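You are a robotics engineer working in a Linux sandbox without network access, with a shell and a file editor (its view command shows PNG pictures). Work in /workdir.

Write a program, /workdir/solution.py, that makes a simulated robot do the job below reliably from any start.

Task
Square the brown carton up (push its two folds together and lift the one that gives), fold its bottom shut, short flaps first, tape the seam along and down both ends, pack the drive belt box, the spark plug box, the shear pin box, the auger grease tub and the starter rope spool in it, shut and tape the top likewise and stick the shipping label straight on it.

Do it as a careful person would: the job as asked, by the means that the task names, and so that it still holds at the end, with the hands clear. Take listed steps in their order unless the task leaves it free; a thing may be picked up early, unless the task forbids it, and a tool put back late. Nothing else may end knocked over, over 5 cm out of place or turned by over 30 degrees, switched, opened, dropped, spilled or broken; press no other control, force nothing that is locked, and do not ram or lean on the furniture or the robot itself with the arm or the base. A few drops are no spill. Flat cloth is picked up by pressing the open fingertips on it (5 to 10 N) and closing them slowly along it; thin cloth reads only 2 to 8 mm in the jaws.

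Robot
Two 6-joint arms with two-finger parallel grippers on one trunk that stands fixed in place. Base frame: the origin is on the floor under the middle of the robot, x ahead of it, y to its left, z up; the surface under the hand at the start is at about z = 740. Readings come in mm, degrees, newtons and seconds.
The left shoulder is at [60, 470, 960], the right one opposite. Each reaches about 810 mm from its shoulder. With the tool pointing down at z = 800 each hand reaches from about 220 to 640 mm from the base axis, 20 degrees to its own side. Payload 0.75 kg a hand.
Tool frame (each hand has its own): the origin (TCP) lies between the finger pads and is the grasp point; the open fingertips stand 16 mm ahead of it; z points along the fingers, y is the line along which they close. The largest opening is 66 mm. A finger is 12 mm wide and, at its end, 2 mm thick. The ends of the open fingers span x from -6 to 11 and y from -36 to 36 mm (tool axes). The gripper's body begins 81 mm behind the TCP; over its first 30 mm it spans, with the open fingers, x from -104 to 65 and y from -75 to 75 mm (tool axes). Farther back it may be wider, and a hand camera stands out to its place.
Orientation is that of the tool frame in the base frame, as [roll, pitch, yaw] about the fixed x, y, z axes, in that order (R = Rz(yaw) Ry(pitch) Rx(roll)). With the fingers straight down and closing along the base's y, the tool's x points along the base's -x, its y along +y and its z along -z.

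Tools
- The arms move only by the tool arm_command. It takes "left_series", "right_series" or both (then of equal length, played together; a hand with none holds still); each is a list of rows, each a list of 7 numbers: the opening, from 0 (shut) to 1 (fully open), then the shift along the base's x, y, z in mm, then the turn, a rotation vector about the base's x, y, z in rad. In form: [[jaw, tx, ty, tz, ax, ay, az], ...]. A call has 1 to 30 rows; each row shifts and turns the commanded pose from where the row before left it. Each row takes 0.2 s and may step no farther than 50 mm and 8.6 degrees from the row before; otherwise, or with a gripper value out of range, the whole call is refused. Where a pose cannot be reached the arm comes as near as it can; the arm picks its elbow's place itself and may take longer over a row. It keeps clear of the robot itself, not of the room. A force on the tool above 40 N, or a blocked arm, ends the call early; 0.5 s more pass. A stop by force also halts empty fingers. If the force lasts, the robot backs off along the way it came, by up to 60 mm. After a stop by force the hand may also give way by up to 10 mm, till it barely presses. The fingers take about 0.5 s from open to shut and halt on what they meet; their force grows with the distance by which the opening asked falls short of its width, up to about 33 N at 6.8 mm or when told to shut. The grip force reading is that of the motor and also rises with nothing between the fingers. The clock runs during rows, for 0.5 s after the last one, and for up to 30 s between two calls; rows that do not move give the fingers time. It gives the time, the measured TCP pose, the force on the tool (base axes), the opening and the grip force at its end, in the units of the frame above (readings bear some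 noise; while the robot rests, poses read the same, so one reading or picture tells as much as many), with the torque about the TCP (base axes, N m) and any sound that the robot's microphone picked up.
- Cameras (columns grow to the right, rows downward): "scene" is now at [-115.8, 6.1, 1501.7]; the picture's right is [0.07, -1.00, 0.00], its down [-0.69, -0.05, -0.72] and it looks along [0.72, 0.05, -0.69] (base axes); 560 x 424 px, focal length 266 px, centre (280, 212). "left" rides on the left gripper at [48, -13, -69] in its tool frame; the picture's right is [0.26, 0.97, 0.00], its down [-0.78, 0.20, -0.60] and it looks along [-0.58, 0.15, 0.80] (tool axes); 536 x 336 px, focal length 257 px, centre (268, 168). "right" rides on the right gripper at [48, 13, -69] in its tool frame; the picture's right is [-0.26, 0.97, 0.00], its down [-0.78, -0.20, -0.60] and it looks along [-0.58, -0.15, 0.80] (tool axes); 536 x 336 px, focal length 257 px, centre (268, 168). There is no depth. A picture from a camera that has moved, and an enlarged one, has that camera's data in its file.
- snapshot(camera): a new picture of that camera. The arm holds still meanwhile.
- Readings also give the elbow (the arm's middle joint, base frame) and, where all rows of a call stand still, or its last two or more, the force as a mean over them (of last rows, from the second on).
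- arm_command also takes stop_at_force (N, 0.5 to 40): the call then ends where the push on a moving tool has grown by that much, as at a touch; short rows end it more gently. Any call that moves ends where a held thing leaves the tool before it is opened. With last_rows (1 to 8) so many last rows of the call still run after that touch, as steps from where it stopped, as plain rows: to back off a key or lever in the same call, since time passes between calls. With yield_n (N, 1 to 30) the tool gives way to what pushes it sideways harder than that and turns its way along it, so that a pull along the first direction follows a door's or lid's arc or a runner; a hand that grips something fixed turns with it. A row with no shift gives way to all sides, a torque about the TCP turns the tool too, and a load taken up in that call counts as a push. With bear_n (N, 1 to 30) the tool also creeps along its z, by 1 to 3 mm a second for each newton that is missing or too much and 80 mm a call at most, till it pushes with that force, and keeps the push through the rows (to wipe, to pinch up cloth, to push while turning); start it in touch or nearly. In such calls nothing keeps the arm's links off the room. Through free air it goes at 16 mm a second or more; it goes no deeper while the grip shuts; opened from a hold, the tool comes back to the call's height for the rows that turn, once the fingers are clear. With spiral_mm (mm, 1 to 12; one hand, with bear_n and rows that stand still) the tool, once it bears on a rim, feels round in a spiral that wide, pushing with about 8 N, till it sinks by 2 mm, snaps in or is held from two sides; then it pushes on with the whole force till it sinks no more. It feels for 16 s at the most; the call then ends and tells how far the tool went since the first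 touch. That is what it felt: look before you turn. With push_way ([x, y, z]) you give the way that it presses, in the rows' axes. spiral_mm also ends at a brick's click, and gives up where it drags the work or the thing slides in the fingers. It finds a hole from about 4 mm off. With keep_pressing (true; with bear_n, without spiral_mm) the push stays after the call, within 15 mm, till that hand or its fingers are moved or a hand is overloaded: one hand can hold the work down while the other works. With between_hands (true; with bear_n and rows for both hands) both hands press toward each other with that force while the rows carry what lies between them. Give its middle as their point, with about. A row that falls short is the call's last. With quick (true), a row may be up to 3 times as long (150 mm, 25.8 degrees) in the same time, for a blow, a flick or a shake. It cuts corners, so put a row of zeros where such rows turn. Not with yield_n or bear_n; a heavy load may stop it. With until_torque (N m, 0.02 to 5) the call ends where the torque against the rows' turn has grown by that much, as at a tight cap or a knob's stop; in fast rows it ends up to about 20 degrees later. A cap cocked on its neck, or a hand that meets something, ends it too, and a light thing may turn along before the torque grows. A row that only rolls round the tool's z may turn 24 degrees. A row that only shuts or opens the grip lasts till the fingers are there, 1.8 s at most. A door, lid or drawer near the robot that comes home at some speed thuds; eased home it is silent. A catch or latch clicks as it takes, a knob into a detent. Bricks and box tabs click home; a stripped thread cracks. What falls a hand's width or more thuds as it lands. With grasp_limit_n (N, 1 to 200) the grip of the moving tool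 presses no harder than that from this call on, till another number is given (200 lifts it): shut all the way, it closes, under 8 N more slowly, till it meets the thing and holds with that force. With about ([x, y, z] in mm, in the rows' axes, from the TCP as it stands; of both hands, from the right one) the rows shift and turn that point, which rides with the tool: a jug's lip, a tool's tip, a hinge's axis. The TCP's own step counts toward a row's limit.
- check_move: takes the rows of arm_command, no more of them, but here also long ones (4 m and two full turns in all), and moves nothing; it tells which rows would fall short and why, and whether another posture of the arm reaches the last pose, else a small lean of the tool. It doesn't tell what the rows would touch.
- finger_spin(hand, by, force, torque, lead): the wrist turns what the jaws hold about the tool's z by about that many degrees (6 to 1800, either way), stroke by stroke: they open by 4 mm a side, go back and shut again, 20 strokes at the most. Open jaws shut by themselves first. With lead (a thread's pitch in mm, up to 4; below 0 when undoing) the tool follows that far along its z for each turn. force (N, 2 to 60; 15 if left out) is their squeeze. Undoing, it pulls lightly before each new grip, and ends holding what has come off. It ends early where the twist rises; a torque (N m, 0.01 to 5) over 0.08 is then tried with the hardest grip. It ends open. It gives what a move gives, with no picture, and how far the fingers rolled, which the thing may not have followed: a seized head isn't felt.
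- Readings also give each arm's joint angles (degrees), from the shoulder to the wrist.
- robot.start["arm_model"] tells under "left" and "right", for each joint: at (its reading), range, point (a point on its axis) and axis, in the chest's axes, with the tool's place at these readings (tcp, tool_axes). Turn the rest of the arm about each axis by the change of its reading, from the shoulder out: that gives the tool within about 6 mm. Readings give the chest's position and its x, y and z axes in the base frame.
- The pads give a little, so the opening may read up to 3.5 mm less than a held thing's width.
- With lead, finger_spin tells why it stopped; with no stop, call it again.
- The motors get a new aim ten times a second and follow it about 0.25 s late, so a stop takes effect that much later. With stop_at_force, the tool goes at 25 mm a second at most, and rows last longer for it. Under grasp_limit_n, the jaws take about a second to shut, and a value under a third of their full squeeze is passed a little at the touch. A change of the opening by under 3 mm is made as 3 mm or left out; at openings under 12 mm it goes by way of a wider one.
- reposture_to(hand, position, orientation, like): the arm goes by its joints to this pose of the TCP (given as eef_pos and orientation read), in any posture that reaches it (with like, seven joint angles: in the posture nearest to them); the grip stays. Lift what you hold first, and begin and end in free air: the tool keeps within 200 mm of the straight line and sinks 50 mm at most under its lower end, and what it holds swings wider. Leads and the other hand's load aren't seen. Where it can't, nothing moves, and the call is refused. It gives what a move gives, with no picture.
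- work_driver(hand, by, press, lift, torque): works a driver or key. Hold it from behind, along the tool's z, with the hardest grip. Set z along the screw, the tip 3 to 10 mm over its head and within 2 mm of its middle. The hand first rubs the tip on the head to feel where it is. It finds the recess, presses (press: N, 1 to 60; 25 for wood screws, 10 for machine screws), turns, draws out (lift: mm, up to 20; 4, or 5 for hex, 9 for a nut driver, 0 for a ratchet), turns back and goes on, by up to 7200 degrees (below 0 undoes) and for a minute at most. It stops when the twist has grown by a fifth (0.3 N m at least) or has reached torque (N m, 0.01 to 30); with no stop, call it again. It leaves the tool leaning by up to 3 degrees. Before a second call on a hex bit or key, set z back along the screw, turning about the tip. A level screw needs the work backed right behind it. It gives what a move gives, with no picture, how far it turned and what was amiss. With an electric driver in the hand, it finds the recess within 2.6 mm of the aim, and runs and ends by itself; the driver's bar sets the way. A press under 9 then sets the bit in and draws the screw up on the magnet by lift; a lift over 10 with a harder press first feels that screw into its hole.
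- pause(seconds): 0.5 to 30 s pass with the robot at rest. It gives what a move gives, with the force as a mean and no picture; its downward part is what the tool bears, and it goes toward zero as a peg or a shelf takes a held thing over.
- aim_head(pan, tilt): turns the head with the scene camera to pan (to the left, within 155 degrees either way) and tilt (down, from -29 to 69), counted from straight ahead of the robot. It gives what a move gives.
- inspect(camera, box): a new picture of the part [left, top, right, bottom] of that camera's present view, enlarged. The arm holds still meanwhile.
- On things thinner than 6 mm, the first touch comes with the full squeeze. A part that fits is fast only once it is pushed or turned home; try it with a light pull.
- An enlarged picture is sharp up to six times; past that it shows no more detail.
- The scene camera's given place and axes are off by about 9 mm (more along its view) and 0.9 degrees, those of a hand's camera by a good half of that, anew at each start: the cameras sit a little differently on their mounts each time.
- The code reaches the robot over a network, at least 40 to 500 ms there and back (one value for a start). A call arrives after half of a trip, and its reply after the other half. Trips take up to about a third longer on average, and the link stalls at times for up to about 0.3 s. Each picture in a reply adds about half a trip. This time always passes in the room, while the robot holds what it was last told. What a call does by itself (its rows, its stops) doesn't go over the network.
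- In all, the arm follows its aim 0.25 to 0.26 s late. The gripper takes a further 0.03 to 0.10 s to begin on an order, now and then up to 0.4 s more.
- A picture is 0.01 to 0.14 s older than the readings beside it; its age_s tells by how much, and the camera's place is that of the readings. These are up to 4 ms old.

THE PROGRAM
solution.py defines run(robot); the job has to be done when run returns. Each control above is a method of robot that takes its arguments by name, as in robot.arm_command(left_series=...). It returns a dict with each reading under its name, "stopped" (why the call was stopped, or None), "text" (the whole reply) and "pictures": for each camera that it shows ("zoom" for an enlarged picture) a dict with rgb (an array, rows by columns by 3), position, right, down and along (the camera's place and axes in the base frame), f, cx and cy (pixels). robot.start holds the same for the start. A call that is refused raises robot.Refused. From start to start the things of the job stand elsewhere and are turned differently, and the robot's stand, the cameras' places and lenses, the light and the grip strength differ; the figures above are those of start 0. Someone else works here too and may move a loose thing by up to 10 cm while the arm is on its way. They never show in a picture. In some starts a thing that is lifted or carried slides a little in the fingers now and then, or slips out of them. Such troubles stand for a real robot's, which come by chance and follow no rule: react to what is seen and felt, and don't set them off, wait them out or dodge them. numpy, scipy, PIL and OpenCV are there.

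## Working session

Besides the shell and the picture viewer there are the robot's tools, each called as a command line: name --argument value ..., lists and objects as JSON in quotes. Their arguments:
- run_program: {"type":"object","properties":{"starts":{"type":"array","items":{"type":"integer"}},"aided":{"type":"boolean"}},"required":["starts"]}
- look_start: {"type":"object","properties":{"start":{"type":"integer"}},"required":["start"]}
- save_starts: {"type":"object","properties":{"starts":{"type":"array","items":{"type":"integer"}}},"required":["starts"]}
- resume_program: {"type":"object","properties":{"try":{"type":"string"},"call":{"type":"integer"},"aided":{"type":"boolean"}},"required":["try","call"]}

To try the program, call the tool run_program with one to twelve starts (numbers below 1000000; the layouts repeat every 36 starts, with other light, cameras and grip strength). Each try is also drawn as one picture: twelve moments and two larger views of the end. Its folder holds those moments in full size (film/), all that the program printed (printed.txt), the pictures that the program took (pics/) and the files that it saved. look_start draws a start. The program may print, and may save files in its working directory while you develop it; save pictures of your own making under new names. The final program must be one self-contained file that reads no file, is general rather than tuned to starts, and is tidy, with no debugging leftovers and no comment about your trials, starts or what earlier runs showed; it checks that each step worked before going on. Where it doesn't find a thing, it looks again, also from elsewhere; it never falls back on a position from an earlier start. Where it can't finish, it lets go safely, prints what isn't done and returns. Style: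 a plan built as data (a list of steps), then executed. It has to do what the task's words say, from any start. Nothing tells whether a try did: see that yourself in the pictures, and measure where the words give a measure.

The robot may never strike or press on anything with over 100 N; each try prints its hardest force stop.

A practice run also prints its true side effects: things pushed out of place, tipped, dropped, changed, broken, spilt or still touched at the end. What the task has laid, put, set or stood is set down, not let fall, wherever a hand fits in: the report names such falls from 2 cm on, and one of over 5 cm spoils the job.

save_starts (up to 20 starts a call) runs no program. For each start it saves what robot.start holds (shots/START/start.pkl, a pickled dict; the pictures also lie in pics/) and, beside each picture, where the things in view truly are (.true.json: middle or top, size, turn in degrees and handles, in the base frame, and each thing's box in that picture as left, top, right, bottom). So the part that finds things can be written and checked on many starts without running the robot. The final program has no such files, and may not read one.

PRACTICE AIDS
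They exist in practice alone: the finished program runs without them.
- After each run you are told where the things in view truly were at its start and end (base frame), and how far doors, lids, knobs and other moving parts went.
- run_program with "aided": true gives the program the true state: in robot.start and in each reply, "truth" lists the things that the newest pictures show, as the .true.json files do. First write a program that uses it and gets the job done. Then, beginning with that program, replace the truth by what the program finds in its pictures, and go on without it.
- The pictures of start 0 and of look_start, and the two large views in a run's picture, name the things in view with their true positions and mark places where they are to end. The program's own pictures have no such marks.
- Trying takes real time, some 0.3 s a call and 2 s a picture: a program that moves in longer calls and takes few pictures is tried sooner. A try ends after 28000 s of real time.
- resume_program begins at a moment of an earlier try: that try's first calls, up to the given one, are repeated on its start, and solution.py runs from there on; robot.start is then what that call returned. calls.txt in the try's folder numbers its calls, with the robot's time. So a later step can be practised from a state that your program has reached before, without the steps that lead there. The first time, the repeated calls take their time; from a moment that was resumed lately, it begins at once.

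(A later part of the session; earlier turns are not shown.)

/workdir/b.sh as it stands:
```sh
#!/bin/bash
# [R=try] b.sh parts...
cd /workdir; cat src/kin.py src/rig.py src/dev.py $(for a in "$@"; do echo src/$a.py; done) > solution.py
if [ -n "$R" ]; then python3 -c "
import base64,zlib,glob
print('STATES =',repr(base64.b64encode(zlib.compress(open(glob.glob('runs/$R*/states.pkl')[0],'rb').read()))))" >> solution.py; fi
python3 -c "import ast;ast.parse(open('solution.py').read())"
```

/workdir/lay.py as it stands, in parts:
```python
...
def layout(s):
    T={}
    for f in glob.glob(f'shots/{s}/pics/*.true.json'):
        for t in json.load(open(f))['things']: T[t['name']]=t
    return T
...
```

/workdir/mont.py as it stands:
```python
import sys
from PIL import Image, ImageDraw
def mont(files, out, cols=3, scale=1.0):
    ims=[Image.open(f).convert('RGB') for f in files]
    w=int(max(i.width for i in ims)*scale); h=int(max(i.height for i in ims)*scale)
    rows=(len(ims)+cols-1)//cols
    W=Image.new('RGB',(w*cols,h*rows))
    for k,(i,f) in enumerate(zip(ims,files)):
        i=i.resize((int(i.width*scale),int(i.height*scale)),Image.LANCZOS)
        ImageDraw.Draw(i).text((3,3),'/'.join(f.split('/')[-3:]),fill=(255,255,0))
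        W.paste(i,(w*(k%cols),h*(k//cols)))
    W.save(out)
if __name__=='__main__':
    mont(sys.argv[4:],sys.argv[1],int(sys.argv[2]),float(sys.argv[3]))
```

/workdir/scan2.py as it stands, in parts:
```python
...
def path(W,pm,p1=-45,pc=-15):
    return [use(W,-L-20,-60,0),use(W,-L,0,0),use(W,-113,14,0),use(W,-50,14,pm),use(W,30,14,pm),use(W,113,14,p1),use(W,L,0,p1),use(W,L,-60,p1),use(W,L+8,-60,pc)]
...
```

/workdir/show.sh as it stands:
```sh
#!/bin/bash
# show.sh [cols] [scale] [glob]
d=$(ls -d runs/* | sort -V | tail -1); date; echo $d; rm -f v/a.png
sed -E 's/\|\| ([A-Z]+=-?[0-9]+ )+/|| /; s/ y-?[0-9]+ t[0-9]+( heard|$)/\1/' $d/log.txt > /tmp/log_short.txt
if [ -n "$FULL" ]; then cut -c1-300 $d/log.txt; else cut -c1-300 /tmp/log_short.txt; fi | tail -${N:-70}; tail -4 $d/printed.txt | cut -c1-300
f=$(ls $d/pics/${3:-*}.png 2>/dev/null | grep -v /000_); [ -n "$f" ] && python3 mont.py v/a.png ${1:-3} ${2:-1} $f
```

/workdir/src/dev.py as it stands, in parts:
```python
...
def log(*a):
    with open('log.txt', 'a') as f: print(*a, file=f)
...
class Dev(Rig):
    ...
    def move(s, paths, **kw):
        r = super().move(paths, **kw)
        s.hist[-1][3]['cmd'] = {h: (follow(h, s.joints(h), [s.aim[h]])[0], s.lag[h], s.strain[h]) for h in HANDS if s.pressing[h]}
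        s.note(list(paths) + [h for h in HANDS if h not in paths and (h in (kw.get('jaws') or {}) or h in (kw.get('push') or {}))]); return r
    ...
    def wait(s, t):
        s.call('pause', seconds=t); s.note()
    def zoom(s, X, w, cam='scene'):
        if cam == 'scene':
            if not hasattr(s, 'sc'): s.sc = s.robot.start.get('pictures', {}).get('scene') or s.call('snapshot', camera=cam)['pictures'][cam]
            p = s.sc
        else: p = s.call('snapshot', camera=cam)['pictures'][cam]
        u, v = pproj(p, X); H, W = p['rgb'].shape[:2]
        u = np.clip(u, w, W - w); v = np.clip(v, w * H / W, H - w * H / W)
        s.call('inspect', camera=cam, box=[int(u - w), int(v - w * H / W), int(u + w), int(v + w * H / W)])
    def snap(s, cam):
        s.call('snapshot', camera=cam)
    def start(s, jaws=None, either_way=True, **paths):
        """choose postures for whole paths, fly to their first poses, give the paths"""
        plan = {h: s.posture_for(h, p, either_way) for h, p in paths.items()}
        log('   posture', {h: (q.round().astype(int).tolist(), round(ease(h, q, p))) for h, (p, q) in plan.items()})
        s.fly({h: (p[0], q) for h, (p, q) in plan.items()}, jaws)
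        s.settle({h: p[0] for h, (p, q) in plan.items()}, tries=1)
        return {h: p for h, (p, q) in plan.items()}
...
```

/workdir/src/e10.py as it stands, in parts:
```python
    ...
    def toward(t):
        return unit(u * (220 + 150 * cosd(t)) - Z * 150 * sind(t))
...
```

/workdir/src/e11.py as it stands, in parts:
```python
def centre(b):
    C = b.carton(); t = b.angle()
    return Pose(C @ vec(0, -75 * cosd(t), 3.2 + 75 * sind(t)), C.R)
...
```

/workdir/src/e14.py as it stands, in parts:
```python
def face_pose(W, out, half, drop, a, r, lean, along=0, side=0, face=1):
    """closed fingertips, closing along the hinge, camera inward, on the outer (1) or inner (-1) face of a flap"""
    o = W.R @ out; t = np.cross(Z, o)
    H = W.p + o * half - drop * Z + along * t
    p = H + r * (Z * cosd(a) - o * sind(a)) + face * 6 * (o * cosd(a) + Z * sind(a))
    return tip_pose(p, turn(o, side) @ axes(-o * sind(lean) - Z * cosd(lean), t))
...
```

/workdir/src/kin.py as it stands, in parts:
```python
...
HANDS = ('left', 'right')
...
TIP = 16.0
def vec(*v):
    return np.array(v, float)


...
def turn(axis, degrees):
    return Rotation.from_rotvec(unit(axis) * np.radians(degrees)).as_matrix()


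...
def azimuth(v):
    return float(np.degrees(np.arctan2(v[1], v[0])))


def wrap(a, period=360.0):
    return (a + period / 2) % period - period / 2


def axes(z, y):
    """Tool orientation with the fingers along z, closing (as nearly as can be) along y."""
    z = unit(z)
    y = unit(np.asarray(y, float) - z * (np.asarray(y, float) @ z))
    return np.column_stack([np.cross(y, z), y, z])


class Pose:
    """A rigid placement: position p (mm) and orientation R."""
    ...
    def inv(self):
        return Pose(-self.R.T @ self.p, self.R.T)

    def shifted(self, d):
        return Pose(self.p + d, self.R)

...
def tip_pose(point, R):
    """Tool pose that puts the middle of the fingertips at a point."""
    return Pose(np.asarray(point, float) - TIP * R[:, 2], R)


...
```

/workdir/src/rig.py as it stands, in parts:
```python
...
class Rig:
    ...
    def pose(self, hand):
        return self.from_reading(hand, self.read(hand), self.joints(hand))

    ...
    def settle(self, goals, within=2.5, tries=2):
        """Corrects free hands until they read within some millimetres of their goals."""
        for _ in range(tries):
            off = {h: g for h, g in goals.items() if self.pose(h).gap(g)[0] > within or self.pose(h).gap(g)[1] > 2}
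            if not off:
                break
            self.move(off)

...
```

View /workdir/v/a.png

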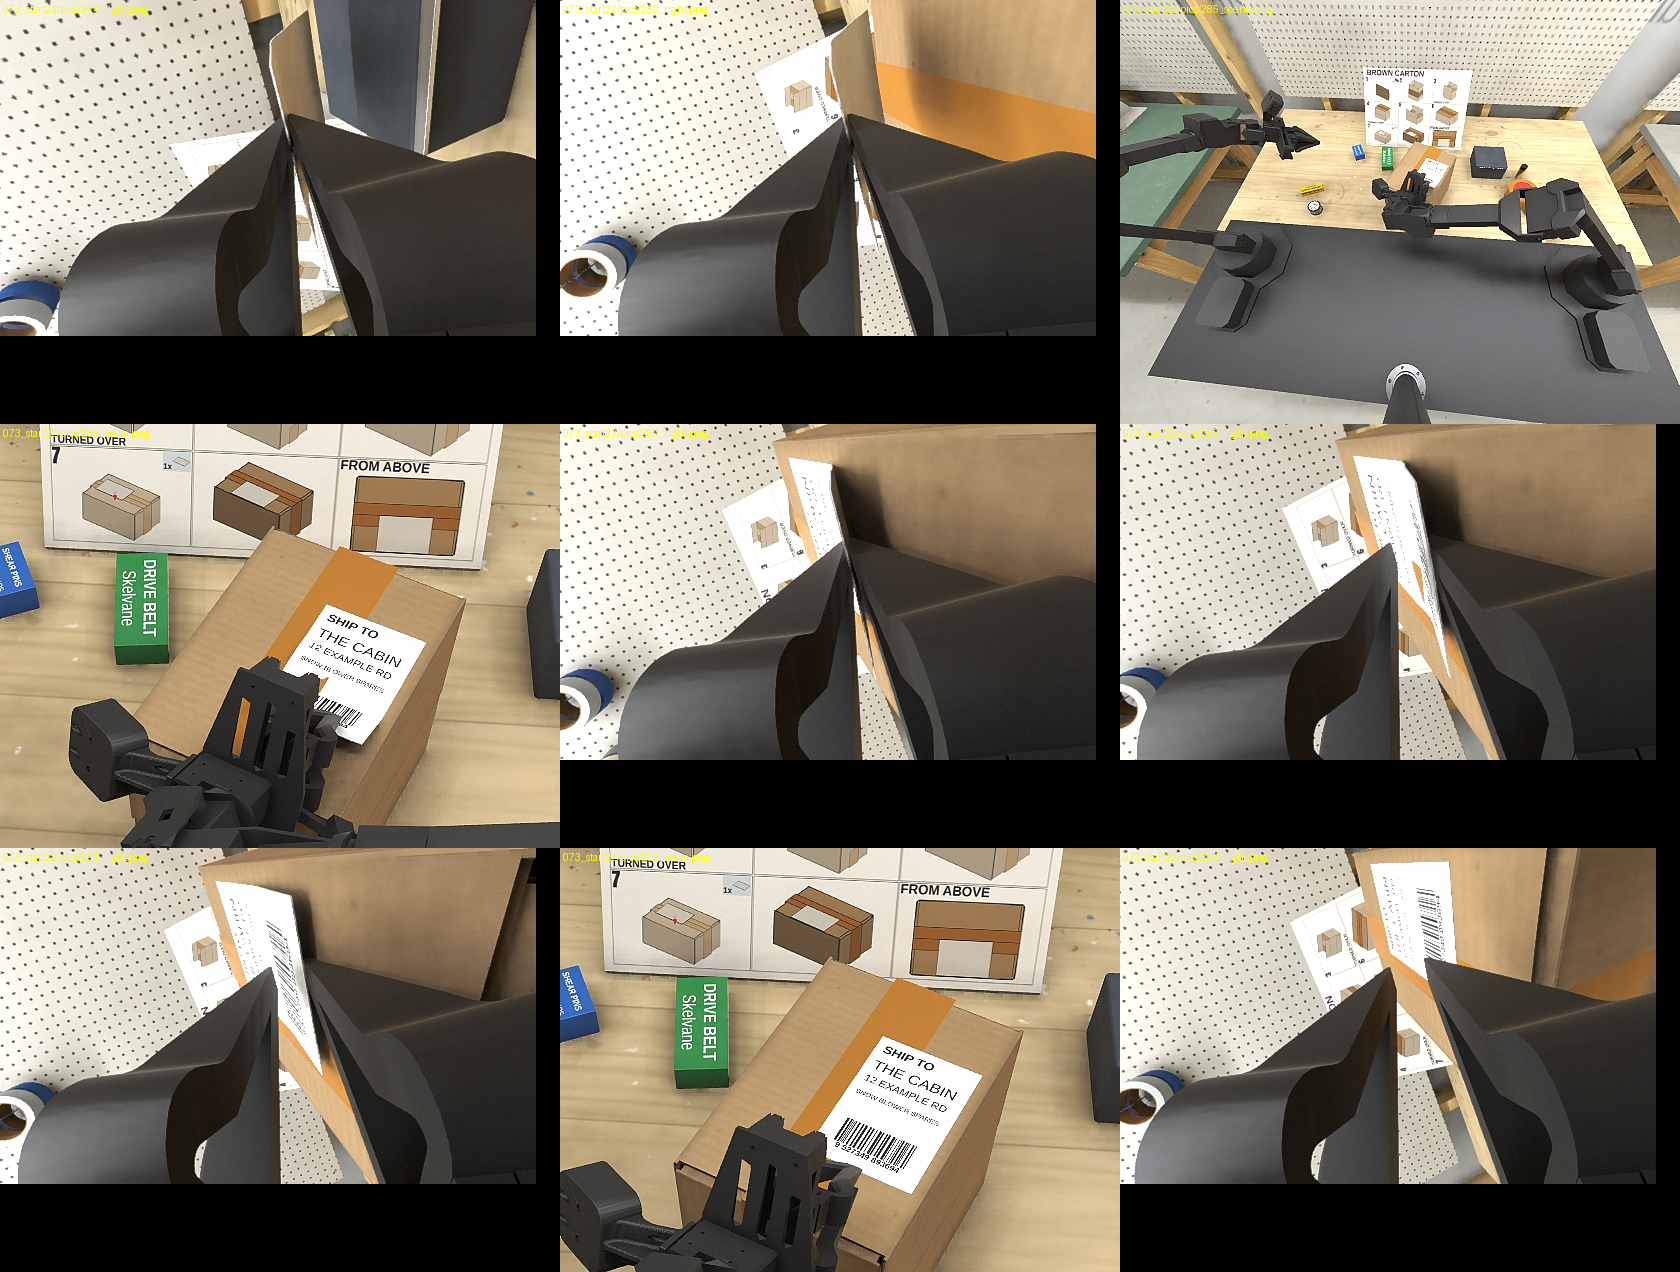

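```bash
cd /workdir; cat lay.py; cat > /tmp/l.py <<'E'
import sys; sys.path.insert(0,'/workdir')
from lay import layout
import numpy as np, cv2
im=np.full((6*330,6*300,3),255,np.uint8)
col={'drive belt box':(0,160,0),'spark plug box':(0,200,220),'shear pin box':(220,80,0),'auger grease tub':(0,0,220),'starter rope spool':(90,90,90),'label feeder':(0,0,0),'red tape gun':(120,0,200),'shipping label':(200,200,200)}
im=np.full((9*190,4*400,3),255,np.uint8)
for k in range(36):
    T=layout(k); ox,oy=(k%4)*400,(k//4)*190
    px=lambda x,y:(int(ox+200-y*0.29),int(oy+188-(x-150)*0.29))
    cv2.rectangle(im,(ox,oy),(ox+399,oy+189),(200,200,200)); cv2.putText(im,str(k),(ox+4,oy+16),0,.5,(0,0,0))
    for sh in (470,-470):
        pts=[px(60+570*np.cos(a),sh+570*np.sin(a)) for a in np.linspace(-1.3,1.3,40) if abs(sh+570*np.sin(a))<680 ]
        cv2.polylines(im,[np.array(pts)],False,(220,220,220))
    def rect(c,sz,yaw,color,fill=False):
        a=np.radians(yaw); R=np.array([[np.cos(a),-np.sin(a)],[np.sin(a),np.cos(a)]])
        pts=np.array([px(*(np.array(c[:2])+R@(np.array(s)*sz[:2]/2))) for s in((1,1),(1,-1),(-1,-1),(-1,1))])
        (cv2.fillPoly(im,[pts],color) if fill else cv2.polylines(im,[pts],True,color))
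    for n,t in T.items():
        if n in col: rect(t['centre'],np.array(t['size']),t['yaw'],col[n],'feeder' not in n and 'gun' not in n)
        if n=='brown carton inside':
            u=np.array([np.cos(np.radians(t['yaw']+180)),np.sin(np.radians(t['yaw']+180))]); nn=np.array([u[1],-u[0]])
            c=np.array(t['top'][:2])+45*nn-75*u
            rect(c,np.array([370,253]),t['yaw'],(40,90,150))
    rect([348,100],np.array([226,156]),135,(200,160,255))
cv2.imwrite('/workdir/v/a.png',im)
E
python3 /tmp/l.py; grep -E "spread|short " runs/040_start22/log.txt | cut -c1-220
```

```text
import json,glob,numpy as np,cv2
def layout(s):
    T={}
    for f in glob.glob(f'shots/{s}/pics/*.true.json'):
        for t in json.load(open(f))['things']: T[t['name']]=t
    return T
def rect(c,yaw,a,b,off=(0,0)):
    y=np.radians(yaw); u=np.array([np.cos(y),np.sin(y)]); v=np.array([-u[1],u[0]])
    c=np.array(c[:2])+u*off[0]+v*off[1]
    return np.array([c+i*u*a/2+j*v*b/2 for i,j in((1,1),(1,-1),(-1,-1),(-1,1))])
if __name__=='__main__':
    k=.2; W,H=int(1250*k),int(700*k); out=np.full((H*6,W*6,3),255,np.uint8)
    for s in range(36):
        T=layout(s); im=np.full((H,W,3),255,np.uint8)
        px=lambda P:np.int32(np.c_[(600-P[:,1])*k,(820-P[:,0])*k]*16)
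        cv2.line(im,(0,int(635*k)),(W,int(635*k)),(0,0,0)); cv2.line(im,(int(600*k),0),(int(600*k),H),(220,220,220))
        if 'brown carton' not in T and 'brown carton inside' in T:
            t=T['brown carton inside']; y=np.radians(t['yaw']); T['brown carton']=dict(centre=[t['top'][0]-45*np.sin(y),t['top'][1]+45*np.cos(y)],yaw=t['yaw'])
        for n,t in T.items():
            if n=='brown carton': P=rect(t['centre'],t['yaw'],370,253,(75,0)); c=(60,110,170); cv2.polylines(im,[px(rect(t['centre'],t['yaw'],220,101))],1,c,1,16,4)
            elif 'carton' in n: continue
            elif n=='shipping label': P=rect(t['centre'],t['yaw'],120,140,(0,13)); c=(0,0,0)
            elif n=='label feeder': continue
            else: P=rect(t['centre'],t['yaw'],*t['size'][:2]); c=(0,0,255) if 'gun' in n else (0,150,0)
            cv2.polylines(im,[px(P)],1,c,1,16,4)
        cv2.putText(im,str(s),(2,12),0,.45,(255,0,0)); cv2.rectangle(im,(0,0),(W,H),(150,150,150))
        out[s//6*H:s//6*H+H,s%6*W:s%6*W+W]=im
    cv2.imwrite('v/a.png',out)
#2 t77 spread above |l 270 73 1083 e -1 -2 13 F 2 -6 2 w0 |r 421 -154 1083 e 1 1 12 F 6 4 2 w0
#4 t86 spread above |l 381 13 1028 e 0 1 -4 F -6 7 -3 w0 |r 306 -82 1036 e -2 0 3 F 2 5 1 w0
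#5 t87 spread above |l 382 11 1030 e 1 -1 -3 F 6 -7 3 w0 |r 307 -81 1033 e -1 0 -1 F 3 5 2 w0
#6 t88 spread (16, 62, 25) |l 380 13 988 e -1 1 -1 F 5 -6 2 w0 |r 306 -83 990 e 0 -1 2 F 2 1 4 w0 || LBF=50 LW=86 RBF=52 RW=86 car 398 19 866 y141 t90
#7 t90 spread (-10, 60, 25) |l 391 29 993 e -8 -5 2 F -1 -6 0 w0 |r 292 -102 993 e 2 1 2 F 4 8 2 w0 || BBF=-13 FBF=-11 LBF=50 LW=86 RBF=52 RW=86 car 395 17 867 y142 t90
#8 t91 spread (-40, 60, 25) |l 416 55 985 e -1 -2 4 F -3 -2 4 w0 |r 271 -127 981 e 0 0 1 F 5 8 0 w0 || BBF=-36 FBF=-39 LBF=50 LW=86 RBF=52 RW=86 car 393 12 866 y141 t90
#9 t92 spread (-65, 60, 25) |l 436 79 961 e 8 8 0 F 1 -2 2 w0 |r 259 -142 972 e -1 -1 10 F 0 1 1 w0 || BBF=-17 FBF=-14 LBF=50 LW=85 RBF=52 RW=85 car 373 -15 898 y142 t103
#10 t94 spread (-90, 58, 25) |l 432 76 936 e 0 0 0 F 2 -2 3 w0 |r 253 -147 925 e -3 -2 -12 F 0 0 2 w0 || BBF=-16 FBF=-14 LBF=50 LW=83 RBF=52 RW=83 car 359 -35 912 y144 t110
#13 t95 spread (-60, 60, 25) |l 427 69 960 e 0 1 -6 F -1 1 -3 w0 |r 262 -138 966 e 0 0 1 F 0 1 -4 w0 || BBF=-16 FBF=-14 LBF=50 LW=83 RBF=52 RW=83 car 373 -16 895 y144 t102
#14 t97 spread (-30, 110, 25) |l 429 67 1029 e 2 -2 0 F 0 0 -3 w0 |r 260 -138 1028 e -1 1 -1 F 0 0 -3 w0 || BBF=-16 FBF=-14 LBF=50 LW=83 RBF=52 RW=83 car 373 2 866 y148 t90
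#16 t98 short above |l 429 157 1035 e 0 0 6 F 6 -4 1 w0 |r 261 -225 1032 e 1 2 4 F 2 3 3 w0
#18 t108 short above |l 162 43 1029 e 0 -1 2 F 1 -5 0 w0 |r 488 -163 1017 e 1 -1 -10 F -5 -2 -2 w0
#19 t109 short above |l 161 44 1028 e -1 0 1 F 1 -6 1 w0 |r 488 -162 1023 e 1 0 -4 F 8 4 3 w0
#20 t112 short (10, 95, 15) |l 235 -1 1020 e -1 1 -3 F -2 6 -2 w0 |r 413 -116 1025 e 0 0 3 F 6 5 2 w0
#21 t113 short (40, 58, 15) |l 256 -14 977 e 1 0 1 F 0 -1 3 w0 |r 391 -104 979 e -3 0 3 F 5 3 1 w0
#22 t114 short (70, 55, 15) |l 267 -23 952 e -2 0 0 F -2 6 0 w0 |r 380 -97 953 e 0 -1 1 F 1 0 2 w0 || BBF=-16 FBF=-14 LBF=65 LW=83 RBF=66 RW=83 car 373 2 866 y148 t90
#23 t116 short (100, 55, 15) |l 277 -24 937 e 3 2 13 F -3 6 15 w0 |r 379 -95 934 e 4 -2 10 F 1 -6 15 w0 || BBF=-16 FBF=-16 LBF=83 LW=87 RBF=83 RW=87 car 375 5 866 y148 t90
#24 t117 short (120, 55, 8) |l 272 -25 897 e 0 0 -9 F -2 7 2 w0 |r 373 -93 900 e -4 1 -5 F 2 1 7 w0 || BBF=-20 FBF=-16 LBF=117 LW=88 RBF=130 RW=88 car 371 2 866 y148 t90
#25 t118 short (135, 55, 3) |l 268 -21 892 e 1 0 -1 F 0 6 2 w0 |r 378 -94 892 e -4 3 -1 F 1 2 4 w0 || FBF=-16 LBF=126 LW=87 RBF=140 RW=87 car 373 -2 866 y148 t90
#26 t119 short (150, 55, 0) |l 259 -17 885 e 1 -1 1 F 2 -3 3 w0 |r 389 -101 883 e -1 1 -1 F -1 4 5 w0 || FBF=-16 LBF=142 LW=88 RBF=154 RW=88 car 370 -4 866 y146 t90
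#27 t120 short (162, 55, -3) |l 252 -11 880 e 2 0 2 F 6 -3 6 w0 |r 396 -106 878 e -2 1 0 F -3 4 6 w0 || FBF=-17 LBF=157 LW=88 RBF=162 RW=88 car 368 -4 866 y145 t90
#29 t121 short (130, 50, 5) |l 261 -19 892 e -4 1 -9 F 4 -8 1 w0 |r 387 -102 897 e 4 -4 -4 F -1 1 -1 w0 || FBF=-16 LBF=133 LW=89 RBF=143 RW=89 car 367 -4 866 y144 t90
#30 t123 short (90, 45, 15) |l 264 -21 933 e -2 -1 -1 F 3 -8 0 w0 |r 386 -100 931 e 3 -2 -2 F -1 0 -3 w0 || BBF=-16 FBF=-16 LBF=86 LW=88 RBF=88 RW=88 car 368 -4 866 y144 t90
#31 t125 short (20, 90, 15) |l 249 -13 1014 e 0 -3 0 F 1 1 -4 w0 |r 403 -108 1016 e 2 1 1 F -2 -1 -4 w0 || BBF=-16 FBF=-16 LBF=83 LW=88 RBF=87 RW=88 car 368 -4 866 y144 t90
```

View /workdir/v/a.png

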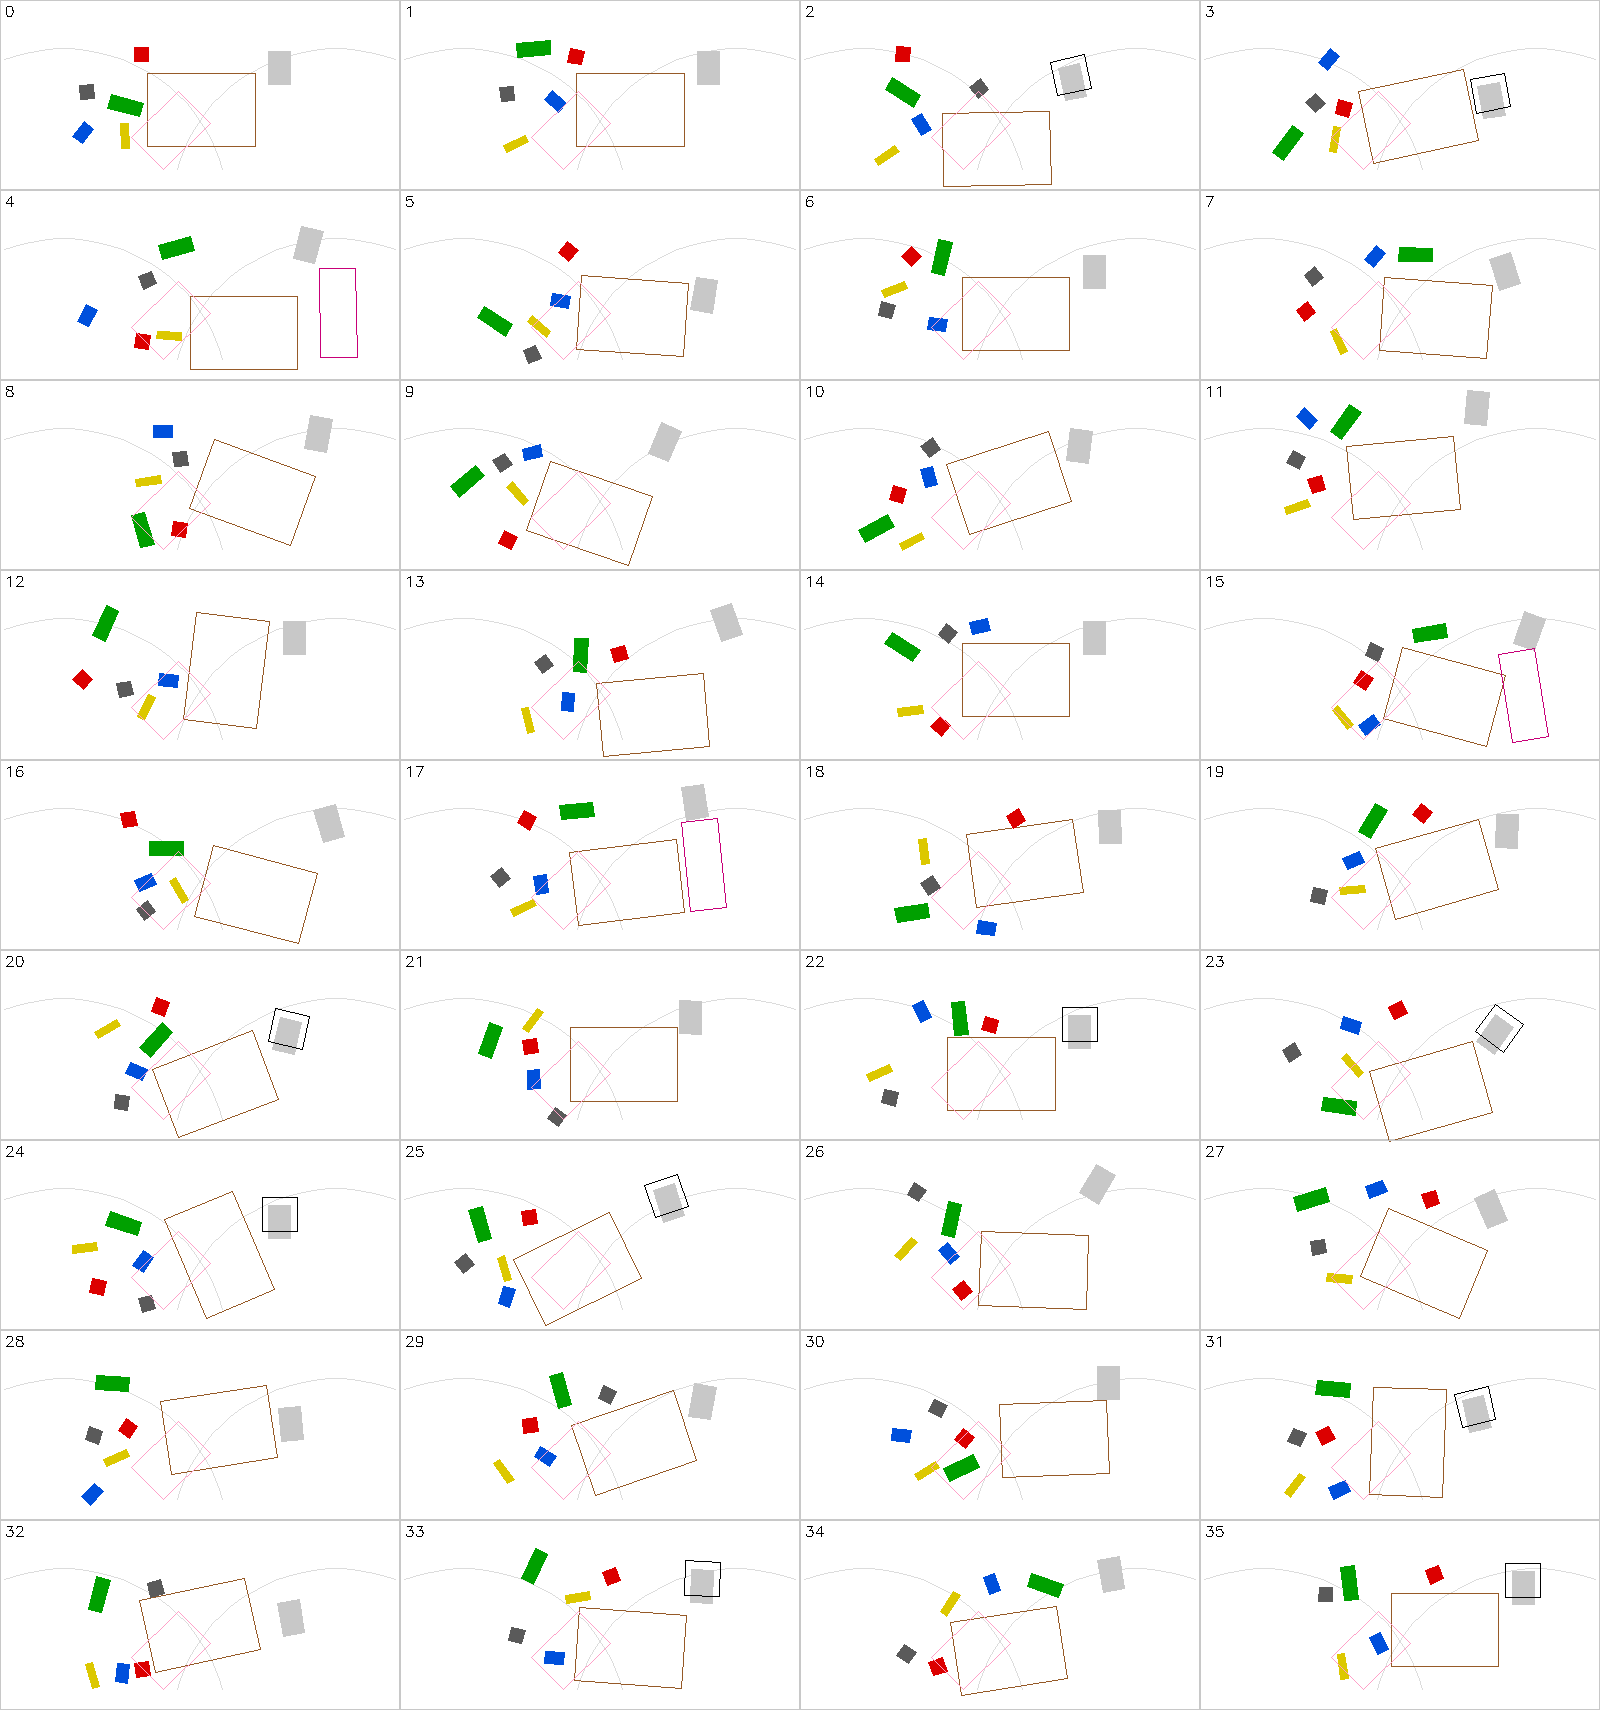

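```bash
cd /workdir; cat > src/e28.py <<'E'
def rim_up(b, m):
    if 'MOCK' in globals(): return Pose(WORK + 847 * Z, turn(Z, m))
    C = centre(b)
    return Pose([*C.p[:2], 847], turn(Z, m + wrap(azimuth(C.R[:, 1]) - m, 180)))
def pinch_turn(b, W, goal):
    G = lambda K, z=45: K @ tip_pose(vec(111.6, 0, z), axes(-Z, X))
    steps = [W.toward(goal, t) for t in np.linspace(0, 1, 7)]
    b.tag = 'flap above'
    P = b.start(jaws={'left': 60}, left=[G(W, 110)] + [G(s) for s in steps] + [G(goal, 110)])['left']
    b.move({'left': P[1]}, step=15); b.tag = 'pinch'; b.move({}, jaws={'left': 0}, rest=3)
    b.tag = 'turn'; b.move({'left': P[2:-1]}, step=15); b.settle({'left': P[-2]})
    b.tag = 'free'; b.move({}, jaws={'left': 30}, rest=3); b.move({'left': P[-1]})
def spread2(b, W, far=-42):
    out = {'left': -Y, 'right': Y}
    keys = [(10, 105, 25), (16, 58, 25), (-10, 55, 25), (-25, 52, 25), (far, 50, 25), (-20, 60, 25), (-10, 110, 25)]
    b.tag = 'spread above'
    P = b.start(jaws={'left': 0, 'right': 0}, either_way=False, **{h: [face_pose(W, out[h], 76.6, 0, *k, side=-15 if h == 'left' else 0, face=-1) for k in keys] for h in HANDS})
    for i in range(1, len(keys)):
        b.tag = f'spread {keys[i]}'
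        if b.move({h: P[h][i] for h in HANDS}, step=12): break
def run(robot):
    global WORK
    WORK = vec(414, 74, 0)
    b = Dev(robot); b.wait(0.5)
    W = rim_up(b, 53); log(W.p, azimuth(W.R[:, 0]))
    b.move({'right': b.pose('right').shifted(60 * Z - 100 * Y), 'left': b.pose('left').shifted(60 * Z)})
    pinch_turn(b, W, Pose([350, 30, 847], turn(Z, 140)))
    WORK = vec(350, 30, 0)
    b.move({'left': b.pose('left').shifted(100 * Y + 60 * X)})
    W = rim_up(b, 140); log(W.p, azimuth(W.R[:, 0]))
    spread2(b, W)
    b.move({'right': b.pose('right').shifted(-220 * Y + 30 * Z)})
    W = rim_up(b, 140); log(W.p, azimuth(W.R[:, 0]))
    b.zoom(W.p, 80)
E
R=071 ./b.sh e11 e14 e28; python3 mock.py 22; grep posture /tmp/mock/log.txt
```

```text
         ~~~~~~~~^^^
  File "/workdir/solution.py", line 559, in run
    b.move({'right': b.pose('right').shifted(-220 * Y + 30 * Z)})
    ~~~~~~^^^^^^^^^^^^^^^^^^^^^^^^^^^^^^^^^^^^^^^^^^^^^^^^^^^^^^^
  File "/workdir/solution.py", line 356, in move
    r = super().move(paths, **kw)
  File "/workdir/solution.py", line 271, in move
    plans = {h: self.rows(h, dense[h] + dense[h][-1:] * rest, push.get(h, np.zeros(3))) for h in paths}
                ~~~~~~~~~^^^^^^^^^^^^^^^^^^^^^^^^^^^^^^^^^^^^^^^^^^^^^^^^^^^^^^^^^^^^^^
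  File "/workdir/solution.py", line 250, in rows
    raise Stuck(f'the {hand} hand cannot reach {np.round(pose.p)}')
<run_path>.Stuck: the right hand cannot reach [ 288. -209.  993.]

spread above {'r.slack': 12}
spread (16, 58, 25) {'r.slack': 12}
spread (-10, 55, 25) {'r.slack': 14}
spread (-10, 110, 25) {'r.slack': 13}
time 35 tags 12
   posture {'left': ([36, 35, 55, 0, 90, -1], 33)}
   posture {'left': ([41, 21, 84, 28, 62, 77], 44), 'right': ([63, 18, 88, -7, 50, -163], 12)}
```

```bash
cd /workdir; sed -i "s/b.move({'right': b.pose('right').shifted(-220 \* Y + 30 \* Z)})/b.start(right=[Pose([300, -300, 1030], axes(-Z, Y))])/" src/e28.py; R=071 ./b.sh e11 e14 e28; python3 mock.py 22
```

```text
spread above {'r.slack': 12}
spread (16, 58, 25) {'r.slack': 12}
spread (-10, 55, 25) {'r.slack': 14}
spread (-10, 110, 25) {'r.slack': 13}
time 38 tags 12
```

resume_program --try "071_start22" --call 226 --aided true

```text
start 22: the program ran to its end; ended at 408 s after 25 calls; force stops 0; side effects: none; picture: runs/074_start22/film.png
truly, at the start (base frame, mm): drive belt box middle [562.0, 139.0, 753.0], turned -174.0 degrees; brown carton inside top [325.0, 70.0, 818.0], turned -90.0 degrees; spark plug box middle [374.0, 417.0, 752.0], turned 113.0 degrees; shear pin box middle [587.0, 270.0, 754.0], turned -155.0 degrees; auger grease tub middle [540.0, 34.0, 758.0], turned -16.0 degrees; starter rope spool middle [289.0, 379.0, 755.0], turned -103.0 degrees; shipping label middle [515.0, -275.0, 815.0], turned -90.0 degrees; brown carton back bottom flap middle [281.0, -80.0, 751.0], turned to 0.0 degrees (shut 90.0, open 0.0); brown carton back wall middle [370.0, -80.0, 751.0], turned to 178.0 degrees (shut 90.0, open 0.0);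 brown carton front bottom flap middle [281.0, 70.0, 742.0], turned to 0.0 degrees (shut 90.0, open 0.0); brown carton left bottom flap middle [285.0, 105.0, 748.0], turned to 0.0 degrees (shut 90.0, open 0.0); brown carton back top flap middle [459.0, -80.0, 751.0], turned to 0.0 degrees (shut 90.0, open 0.0); brown carton left wall middle [370.0, 105.0, 748.0], turned to 2.0 degrees (shut 90.0, open 0.0); brown carton front top flap middle [459.0, 70.0, 742.0], turned to 0.0 degrees (shut 90.0, open 0.0); brown carton left top flap middle [455.0, 105.0, 748.0], turned to 0.0 degrees (shut 90.0, open 0.0); label feeder middle [541.0, -275.0, 777.0], turned -90.0 degrees
truly, at the end (base frame, mm): brown carton middle [296.0, -27.0, 792.0], turned 143.0 degrees; drive belt box middle [564.0, 139.0, 753.0], turned -173.0 degrees; brown carton inside top [343.0, 35.0, 749.0], turned 143.0 degrees; spark plug box middle [374.0, 417.0, 752.0], turned 113.0 degrees; shear pin box middle [587.0, 270.0, 754.0], turned -155.0 degrees; auger grease tub middle [540.0, 34.0, 758.0], turned -16.0 degrees; starter rope spool middle [289.0, 379.0, 755.0], turned -103.0 degrees; shipping label middle [515.0, -275.0, 815.0], turned -90.0 degrees; brown carton back top flap middle [393.0, 105.0, 882.0], turned to -15.7 degrees (shut 90.0, open 0.0); brown carton left top flap middle [430.0, -32.0, 878.0], turned to 1.2 degrees (shut 90.0, open 0.0); brown carton right top flap middle [251.0, 102.0, 878.0], turned to -1.3 degrees (shut 90.0, open 0.0); brown carton back wall middle [387.0, 97.0, 794.0], turned to 90.8 degrees (shut 90.0, open 0.0); brown carton front top flap middle [290.0, -36.0, 880.0], turned to -15.9 degrees (shut 90.0, open 0.0); brown carton right wall middle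 [252.0, 102.0, 793.0], turned to 89.2 degrees (shut 90.0, open 0.0); brown carton left wall middle [431.0, -32.0, 793.0], turned to 89.2 degrees (shut 90.0, open 0.0); brown carton back bottom flap middle [364.0, 67.0, 743.0], turned to 89.4 degrees (shut 90.0, open 0.0)
truly, parts that move: brown carton back bottom flap turns from 90 (shut) to 0 (open) degrees: 0 at the start, 0 to 89.6 on the way, 89.4 at the end; brown carton back wall turns from 90 (shut) to 0 (open) degrees: 178 at the start, 90.6 to 178 on the way, 90.8 at the end; brown carton front bottom flap turns from 90 (shut) to 0 (open) degrees: 0 at the start, 0 to 90.2 on the way, 90.1 at the end; brown carton left bottom flap turns from 90 (shut) to 0 (open) degrees: 0 at the start, 0 to 0 on the way, 0 at the end; brown carton back top flap turns from 90 (shut) to 0 (open) degrees: 0 at the start, -38.4 to 0.4 on the way, -15.7 at the end; brown carton left wall turns from 90 (shut) to 0 (open) degrees: 2 at the start, 2 to 89.2 on the way, 89.2 at the end; brown carton front top flap turns from 90 (shut) to 0 (open) degrees: 0 at the start, -15.9 to 0 on the way, -15.9 at the end; brown carton left top flap turns from 90 (shut) to 0 (open) degrees: 0 at the start, 0 to 1.2 on the way, 1.2 at the end
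```

```bash
cd /workdir; ./show.sh 3 1; tail -1 runs/074*/calls.txt
```

```text
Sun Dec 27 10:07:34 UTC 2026
runs/074_start22
state of 366.5
#0 t366 start || car 352 120 806
#1 t368 start
[413.5  74.4 847. ] 52.779936698732165
#2 t369 start |r 392 -218 1019 e 1 2 4 F 5 1 -1 w66 |l 402 262 1014 e 0 0 -1 F 0 -1 -4 w66 || car 352 120 806 y53 t90 gun 370 -407 769
   posture {'left': ([36, 35, 55, 0, 90, -1], 33)}
#4 t375 flap above |l 481 162 967 e 0 -1 -6 F 2 0 -2 w60 || car 351 119 806
#5 t376 flap above |l 482 163 973 e 1 0 0 F -1 0 -3 w60
#6 t377 flap above |l 478 165 914 e -3 2 6 F 1 -2 2 w60
#7 t379 pinch |l 479 165 913 e 0 0 -1 F 3 -2 6 w2 || car 353 116 810
#8 t383 turn |l 265 104 912 e 0 3 4 F -3 5 0 w2 || car 301 -13 801
#9 t384 turn |l 264 100 907 e -1 -1 -1 F 4 -6 0 w2 || car 302 -20 800
#10 t386 free |l 264 101 908 e 0 0 1 F 3 -4 -1 w31 || car 301 -23 792
#11 t387 free |l 266 101 972 e 1 -1 -1 F 0 0 -2 w31
#12 t388 free |l 325 199 976 e -1 -2 4 F 3 -4 1 w31
[345.2  39.5 847. ] 143.9288331141223
   posture {'left': ([41, 18, 89, 28, 59, 80], 44), 'right': ([63, 19, 87, -5, 50, -169], 6)}
#14 t394 spread above |l 377 90 960 e 0 1 -3 F -5 3 -1 w0 |r 310 -8 963 e 0 1 -1 F -1 -2 -1 w0
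#15 t395 spread above |l 378 89 963 e 0 -1 0 F -2 1 -2 w0
#16 t397 spread (16, 58, 25) |l 378 92 917 e 0 1 2 F 2 0 3 w0 |r 309 -11 917 e 0 -1 2 F 1 0 5 w0 || car 301 -22 793
#17 t398 spread (-10, 55, 25) |l 387 106 916 e -7 -6 0 F -7 0 1 w0 |r 296 -29 917 e 2 2 1 F 5 9 -1 w0 || car 300 -23 792
#18 t399 spread (-25, 52, 25) |l 401 121 912 e 0 -1 2 F -2 -5 3 w0 |r 287 -41 915 e 1 0 3 F 5 10 1 w0 || car 301 -22 794
#19 t400 spread (-42, 50, 25) |l 410 133 903 e 1 1 1 F -2 -4 4 w0 |r 279 -51 907 e 0 0 5 F 3 6 -2 w0 || car 301 -23 793
#20 t401 spread (-20, 60, 25) |l 402 126 913 e 2 5 -6 F -1 -2 -4 w0 |r 286 -42 914 e -2 -2 -6 F -1 -3 2 w0 || car 300 -22 793
#21 t403 spread (-10, 110, 25) |l 403 122 970 e 4 2 -1 F -1 0 -4 w0 |r 289 -38 968 e 0 0 -3 F -1 1 -3 w0 || car 296 -27 792
   posture {'right': ([35, -12, 109, 0, 83, -145], 30)}
#22 t406 spread (-10, 110, 25) |r 300 -297 1038 e 0 3 8 F 4 2 1 w0 || car 296 -27 792 y143 t89 gun 370 -407 769
#23 t407 spread (-10, 110, 25) |r 300 -301 1030 e 0 -1 0 F 2 2 2 w0
[341.1  34.9 847. ] 143.12849838670766
251 407.5 s inspect
```

View /workdir/v/a.png

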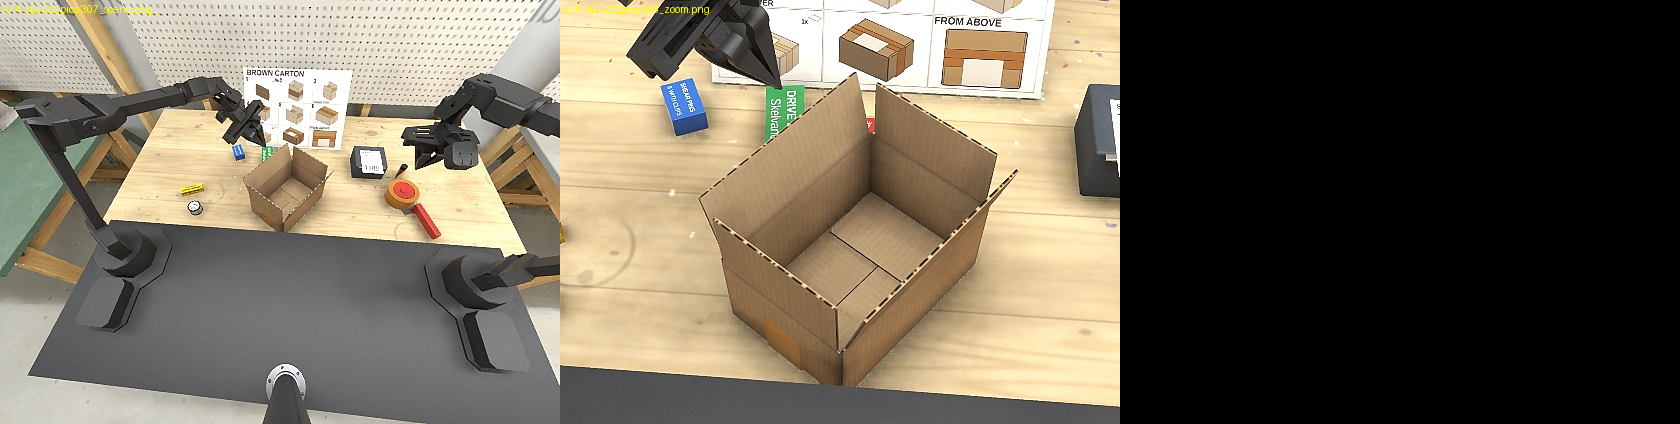

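```bash
cd /workdir; sed -i 's/847/844/g' src/e28.py; cat > src/e29.py <<'E'
def run(robot):
    global WORK
    WORK = vec(341, 35, 0)
    b = Dev(robot); b.wait(0.5)
    W = rim_up(b, 143)
    def rel():
        V = rim_up(b, 143); T = V.inv() @ b.pose('left'); log('   tip in carton', T @ vec(0, 0, TIP), 'carton', W.inv() @ V.p, round(azimuth(V.R[:, 0]), 1), 'lean', T.R[:, 2] * 57)
    G = lambda x, y, z: W @ tip_pose(vec(x, y, z - 844), axes(-Z, Y))
    b.tag = 'above'; P = b.start(either_way=False, jaws={'left': 50}, left=[G(-19, 0, 950), G(-19, 0, 766)]); log(b.pose('left').R[:, 0], W.R[:, 0])
    s = np.sign(b.pose('left').R[:, 0] @ W.R[:, 0]); x = 19 * s
    b.zoom(b.pose('left').p + 60 * Z, 70)
    for z in (830, 800, 780, 766):
        b.tag = f'z {z}'; b.move({'left': G(x, 0, z)}, step=12); rel()
    b.zoom(W.p, 80); b.snap('left')
    for y in (12, 24, 36, 12, -12, -24, -36, 0):
        b.tag = f'y {y}'; b.move({'left': G(x, y, 766)}, step=5); rel()
        if y == 36: b.zoom(W.p, 80)
    for d in (25, 45, 60, 0, -25, -45, -60):
        b.tag = f'x {d}'; b.move({'left': G(x + d, -15, 766)}, step=8); rel()
    b.move({'left': b.pose('left').shifted(200 * Z)})
E
R=074 ./b.sh e11 e14 e28 e29; python3 mock.py 22
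```

```text
         ~~~~~~~~^^^
  File "/workdir/solution.py", line 581, in run
    b.move({'left': b.pose('left').shifted(200 * Z)})
    ~~~~~~^^^^^^^^^^^^^^^^^^^^^^^^^^^^^^^^^^^^^^^^^^^
  File "/workdir/solution.py", line 356, in move
    r = super().move(paths, **kw)
  File "/workdir/solution.py", line 271, in move
    plans = {h: self.rows(h, dense[h] + dense[h][-1:] * rest, push.get(h, np.zeros(3))) for h in paths}
                ~~~~~~~~~^^^^^^^^^^^^^^^^^^^^^^^^^^^^^^^^^^^^^^^^^^^^^^^^^^^^^^^^^^^^^^
  File "/workdir/solution.py", line 250, in rows
    raise Stuck(f'the {hand} hand cannot reach {np.round(pose.p)}')
<run_path>.Stuck: the left hand cannot reach [413.  -1. 925.]

above {'mutual': 2, 'l.slack': 14}
z 830 {'mutual': 3, 'l.slack': 14}
z 800 {'mutual': 12, 'l.slack': 14}
z 780 {'mutual': 24, 'l.slack': 14}
z 766 {'mutual': 32, 'l.slack': 14}
y 12 {'mutual': 22, 'l.slack': 15}
y 24 {'mutual': 24}
y 36 {'mutual': 21}
y -12 {'mutual': 31, 'l.slack': 13}
y -24 {'l.slack': 12}
y -36 {'l.slack': 11}
y 0 {'mutual': 36, 'l.slack': 11}
x 25 {'mutual': 37, 'l.slack': 14}
x 45 {'l.slack': 14}
x 60 {'l.slack': 15}
x 0 {'l.slack': 13}
x -25 {'l.slack': 12}
x -45 {'l.slack': 12}
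x -60 {'l.slack': 7}
time 40 tags 19
```

resume_program --try "074_start22" --call 251 --aided true

```text
start 22: the program crashed; ended at 447 s after 28 calls; force stops 0; side effects: spares left top is still touched; picture: runs/075_start22/film.png
truly, at the start (base frame, mm): drive belt box middle [562.0, 139.0, 753.0], turned -174.0 degrees; brown carton inside top [325.0, 70.0, 818.0], turned -90.0 degrees; spark plug box middle [374.0, 417.0, 752.0], turned 113.0 degrees; shear pin box middle [587.0, 270.0, 754.0], turned -155.0 degrees; auger grease tub middle [540.0, 34.0, 758.0], turned -16.0 degrees; starter rope spool middle [289.0, 379.0, 755.0], turned -103.0 degrees; shipping label middle [515.0, -275.0, 815.0], turned -90.0 degrees; brown carton back bottom flap middle [281.0, -80.0, 751.0], turned to 0.0 degrees (shut 90.0, open 0.0); brown carton back wall middle [370.0, -80.0, 751.0], turned to 178.0 degrees (shut 90.0, open 0.0); brown carton front bottom flap middle [281.0, 70.0, 742.0], turned to 0.0 degrees (shut 90.0, open 0.0); brown carton left bottom flap middle [285.0, 105.0, 748.0], turned to 0.0 degrees (shut 90.0, open 0.0); brown carton back top flap middle [459.0, -80.0, 751.0], turned to 0.0 degrees (shut 90.0, open 0.0); brown carton left wall middle [370.0, 105.0, 748.0], turned to 2.0 degrees (shut 90.0, open 0.0); brown carton front top flap middle [459.0, 70.0, 742.0], turned to 0.0 degrees (shut 90.0, open 0.0); brown carton left top flap middle [455.0, 105.0, 748.0], turned to 0.0 degrees (shut 90.0, open 0.0); label feeder middle [541.0, -275.0, 777.0], turned -90.0 degrees
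truly, at the end (base frame, mm): brown carton middle [338.0, -20.0, 794.0], turned 142.0 degrees; drive belt box middle [564.0, 139.0, 753.0], turned -173.0 degrees; brown carton inside top [385.0, 40.0, 749.0], turned 142.0 degrees; spark plug box middle [374.0, 417.0, 752.0], turned 113.0 degrees; shear pin box middle [587.0, 270.0, 754.0], turned -155.0 degrees; starter rope spool middle [289.0, 379.0, 755.0], turned -103.0 degrees; shipping label middle [515.0, -275.0, 815.0], turned -90.0 degrees; brown carton left bottom flap middle [442.0, -5.0, 747.0], turned to 89.7 degrees (shut 90.0, open 0.0); brown carton left wall middle [473.0, -28.0, 793.0], turned to 89.2 degrees (shut 90.0, open 0.0); brown carton front bottom flap middle [361.0, 9.0, 743.0], turned to 90.0 degrees (shut 90.0, open 0.0); brown carton back bottom flap middle [407.0, 71.0, 742.0], turned to 89.2 degrees (shut 90.0, open 0.0); brown carton back wall middle [431.0, 102.0, 792.0], turned to 90.8 degrees (shut 90.0, open 0.0); brown carton left top flap middle [473.0, -27.0, 878.0], turned to 0.2 degrees (shut 90.0, open 0.0); brown carton right bottom flap middle [327.0, 86.0, 747.0], turned to 89.7 degrees (shut 90.0, open 0.0); brown carton front top flap middle [332.0, -28.0, 882.0], turned to -16.4 degrees (shut 90.0, open 0.0); brown carton back top flap middle [438.0, 110.0, 880.0], turned to -14.7 degrees (shut 90.0, open 0.0)
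truly, parts that move: brown carton back bottom flap turns from 90 (shut) to 0 (open) degrees: 0 at the start, 0 to 89.4 on the way, 89.2 at the end; brown carton back wall turns from 90 (shut) to 0 (open) degrees: 178 at the start, 90.8 to 178 on the way, 90.8 at the end; brown carton front bottom flap turns from 90 (shut) to 0 (open) degrees: 0 at the start, 0 to 90.2 on the way, 90 at the end; brown carton left bottom flap turns from 90 (shut) to 0 (open) degrees: 0 at the start, 0 to 89.8 on the way, 89.7 at the end; brown carton back top flap turns from 90 (shut) to 0 (open) degrees: 0 at the start, -36.4 to 0 on the way, -14.7 at the end; brown carton left wall turns from 90 (shut) to 0 (open) degrees: 2 at the start, 2 to 89.2 on the way, 89.2 at the end; brown carton front top flap turns from 90 (shut) to 0 (open) degrees: 0 at the start, -38.8 to 0 on the way, -16.4 at the end; brown carton left top flap turns from 90 (shut) to 0 (open) degrees: 0 at the start, 0 to 1.4 on the way, 0.2 at the end
Traceback (most recent call last):
  File "solution.py", line 581, in run
    b.move({'left': b.pose('left').shifted(200 * Z)})
    ~~~~~~^^^^^^^^^^^^^^^^^^^^^^^^^^^^^^^^^^^^^^^^^^^
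  File "solution.py", line 356, in move
    r = super().move(paths, **kw)
  File "solution.py", line 271, in move
    plans = {h: self.rows(h, dense[h] + dense[h][-1:] * rest, push.get(h, np.zeros(3))) for h in paths}
                ~~~~~~~~~^^^^^^^^^^^^^^^^^^^^^^^^^^^^^^^^^^^^^^^^^^^^^^^^^^^^^^^^^^^^^^
  File "solution.py", line 250, in rows
    raise Stuck(f'the {hand} hand cannot reach {np.round(pose.p)}')
<run_path>.Stuck: the left hand cannot reach [415.   4. 925.]
```

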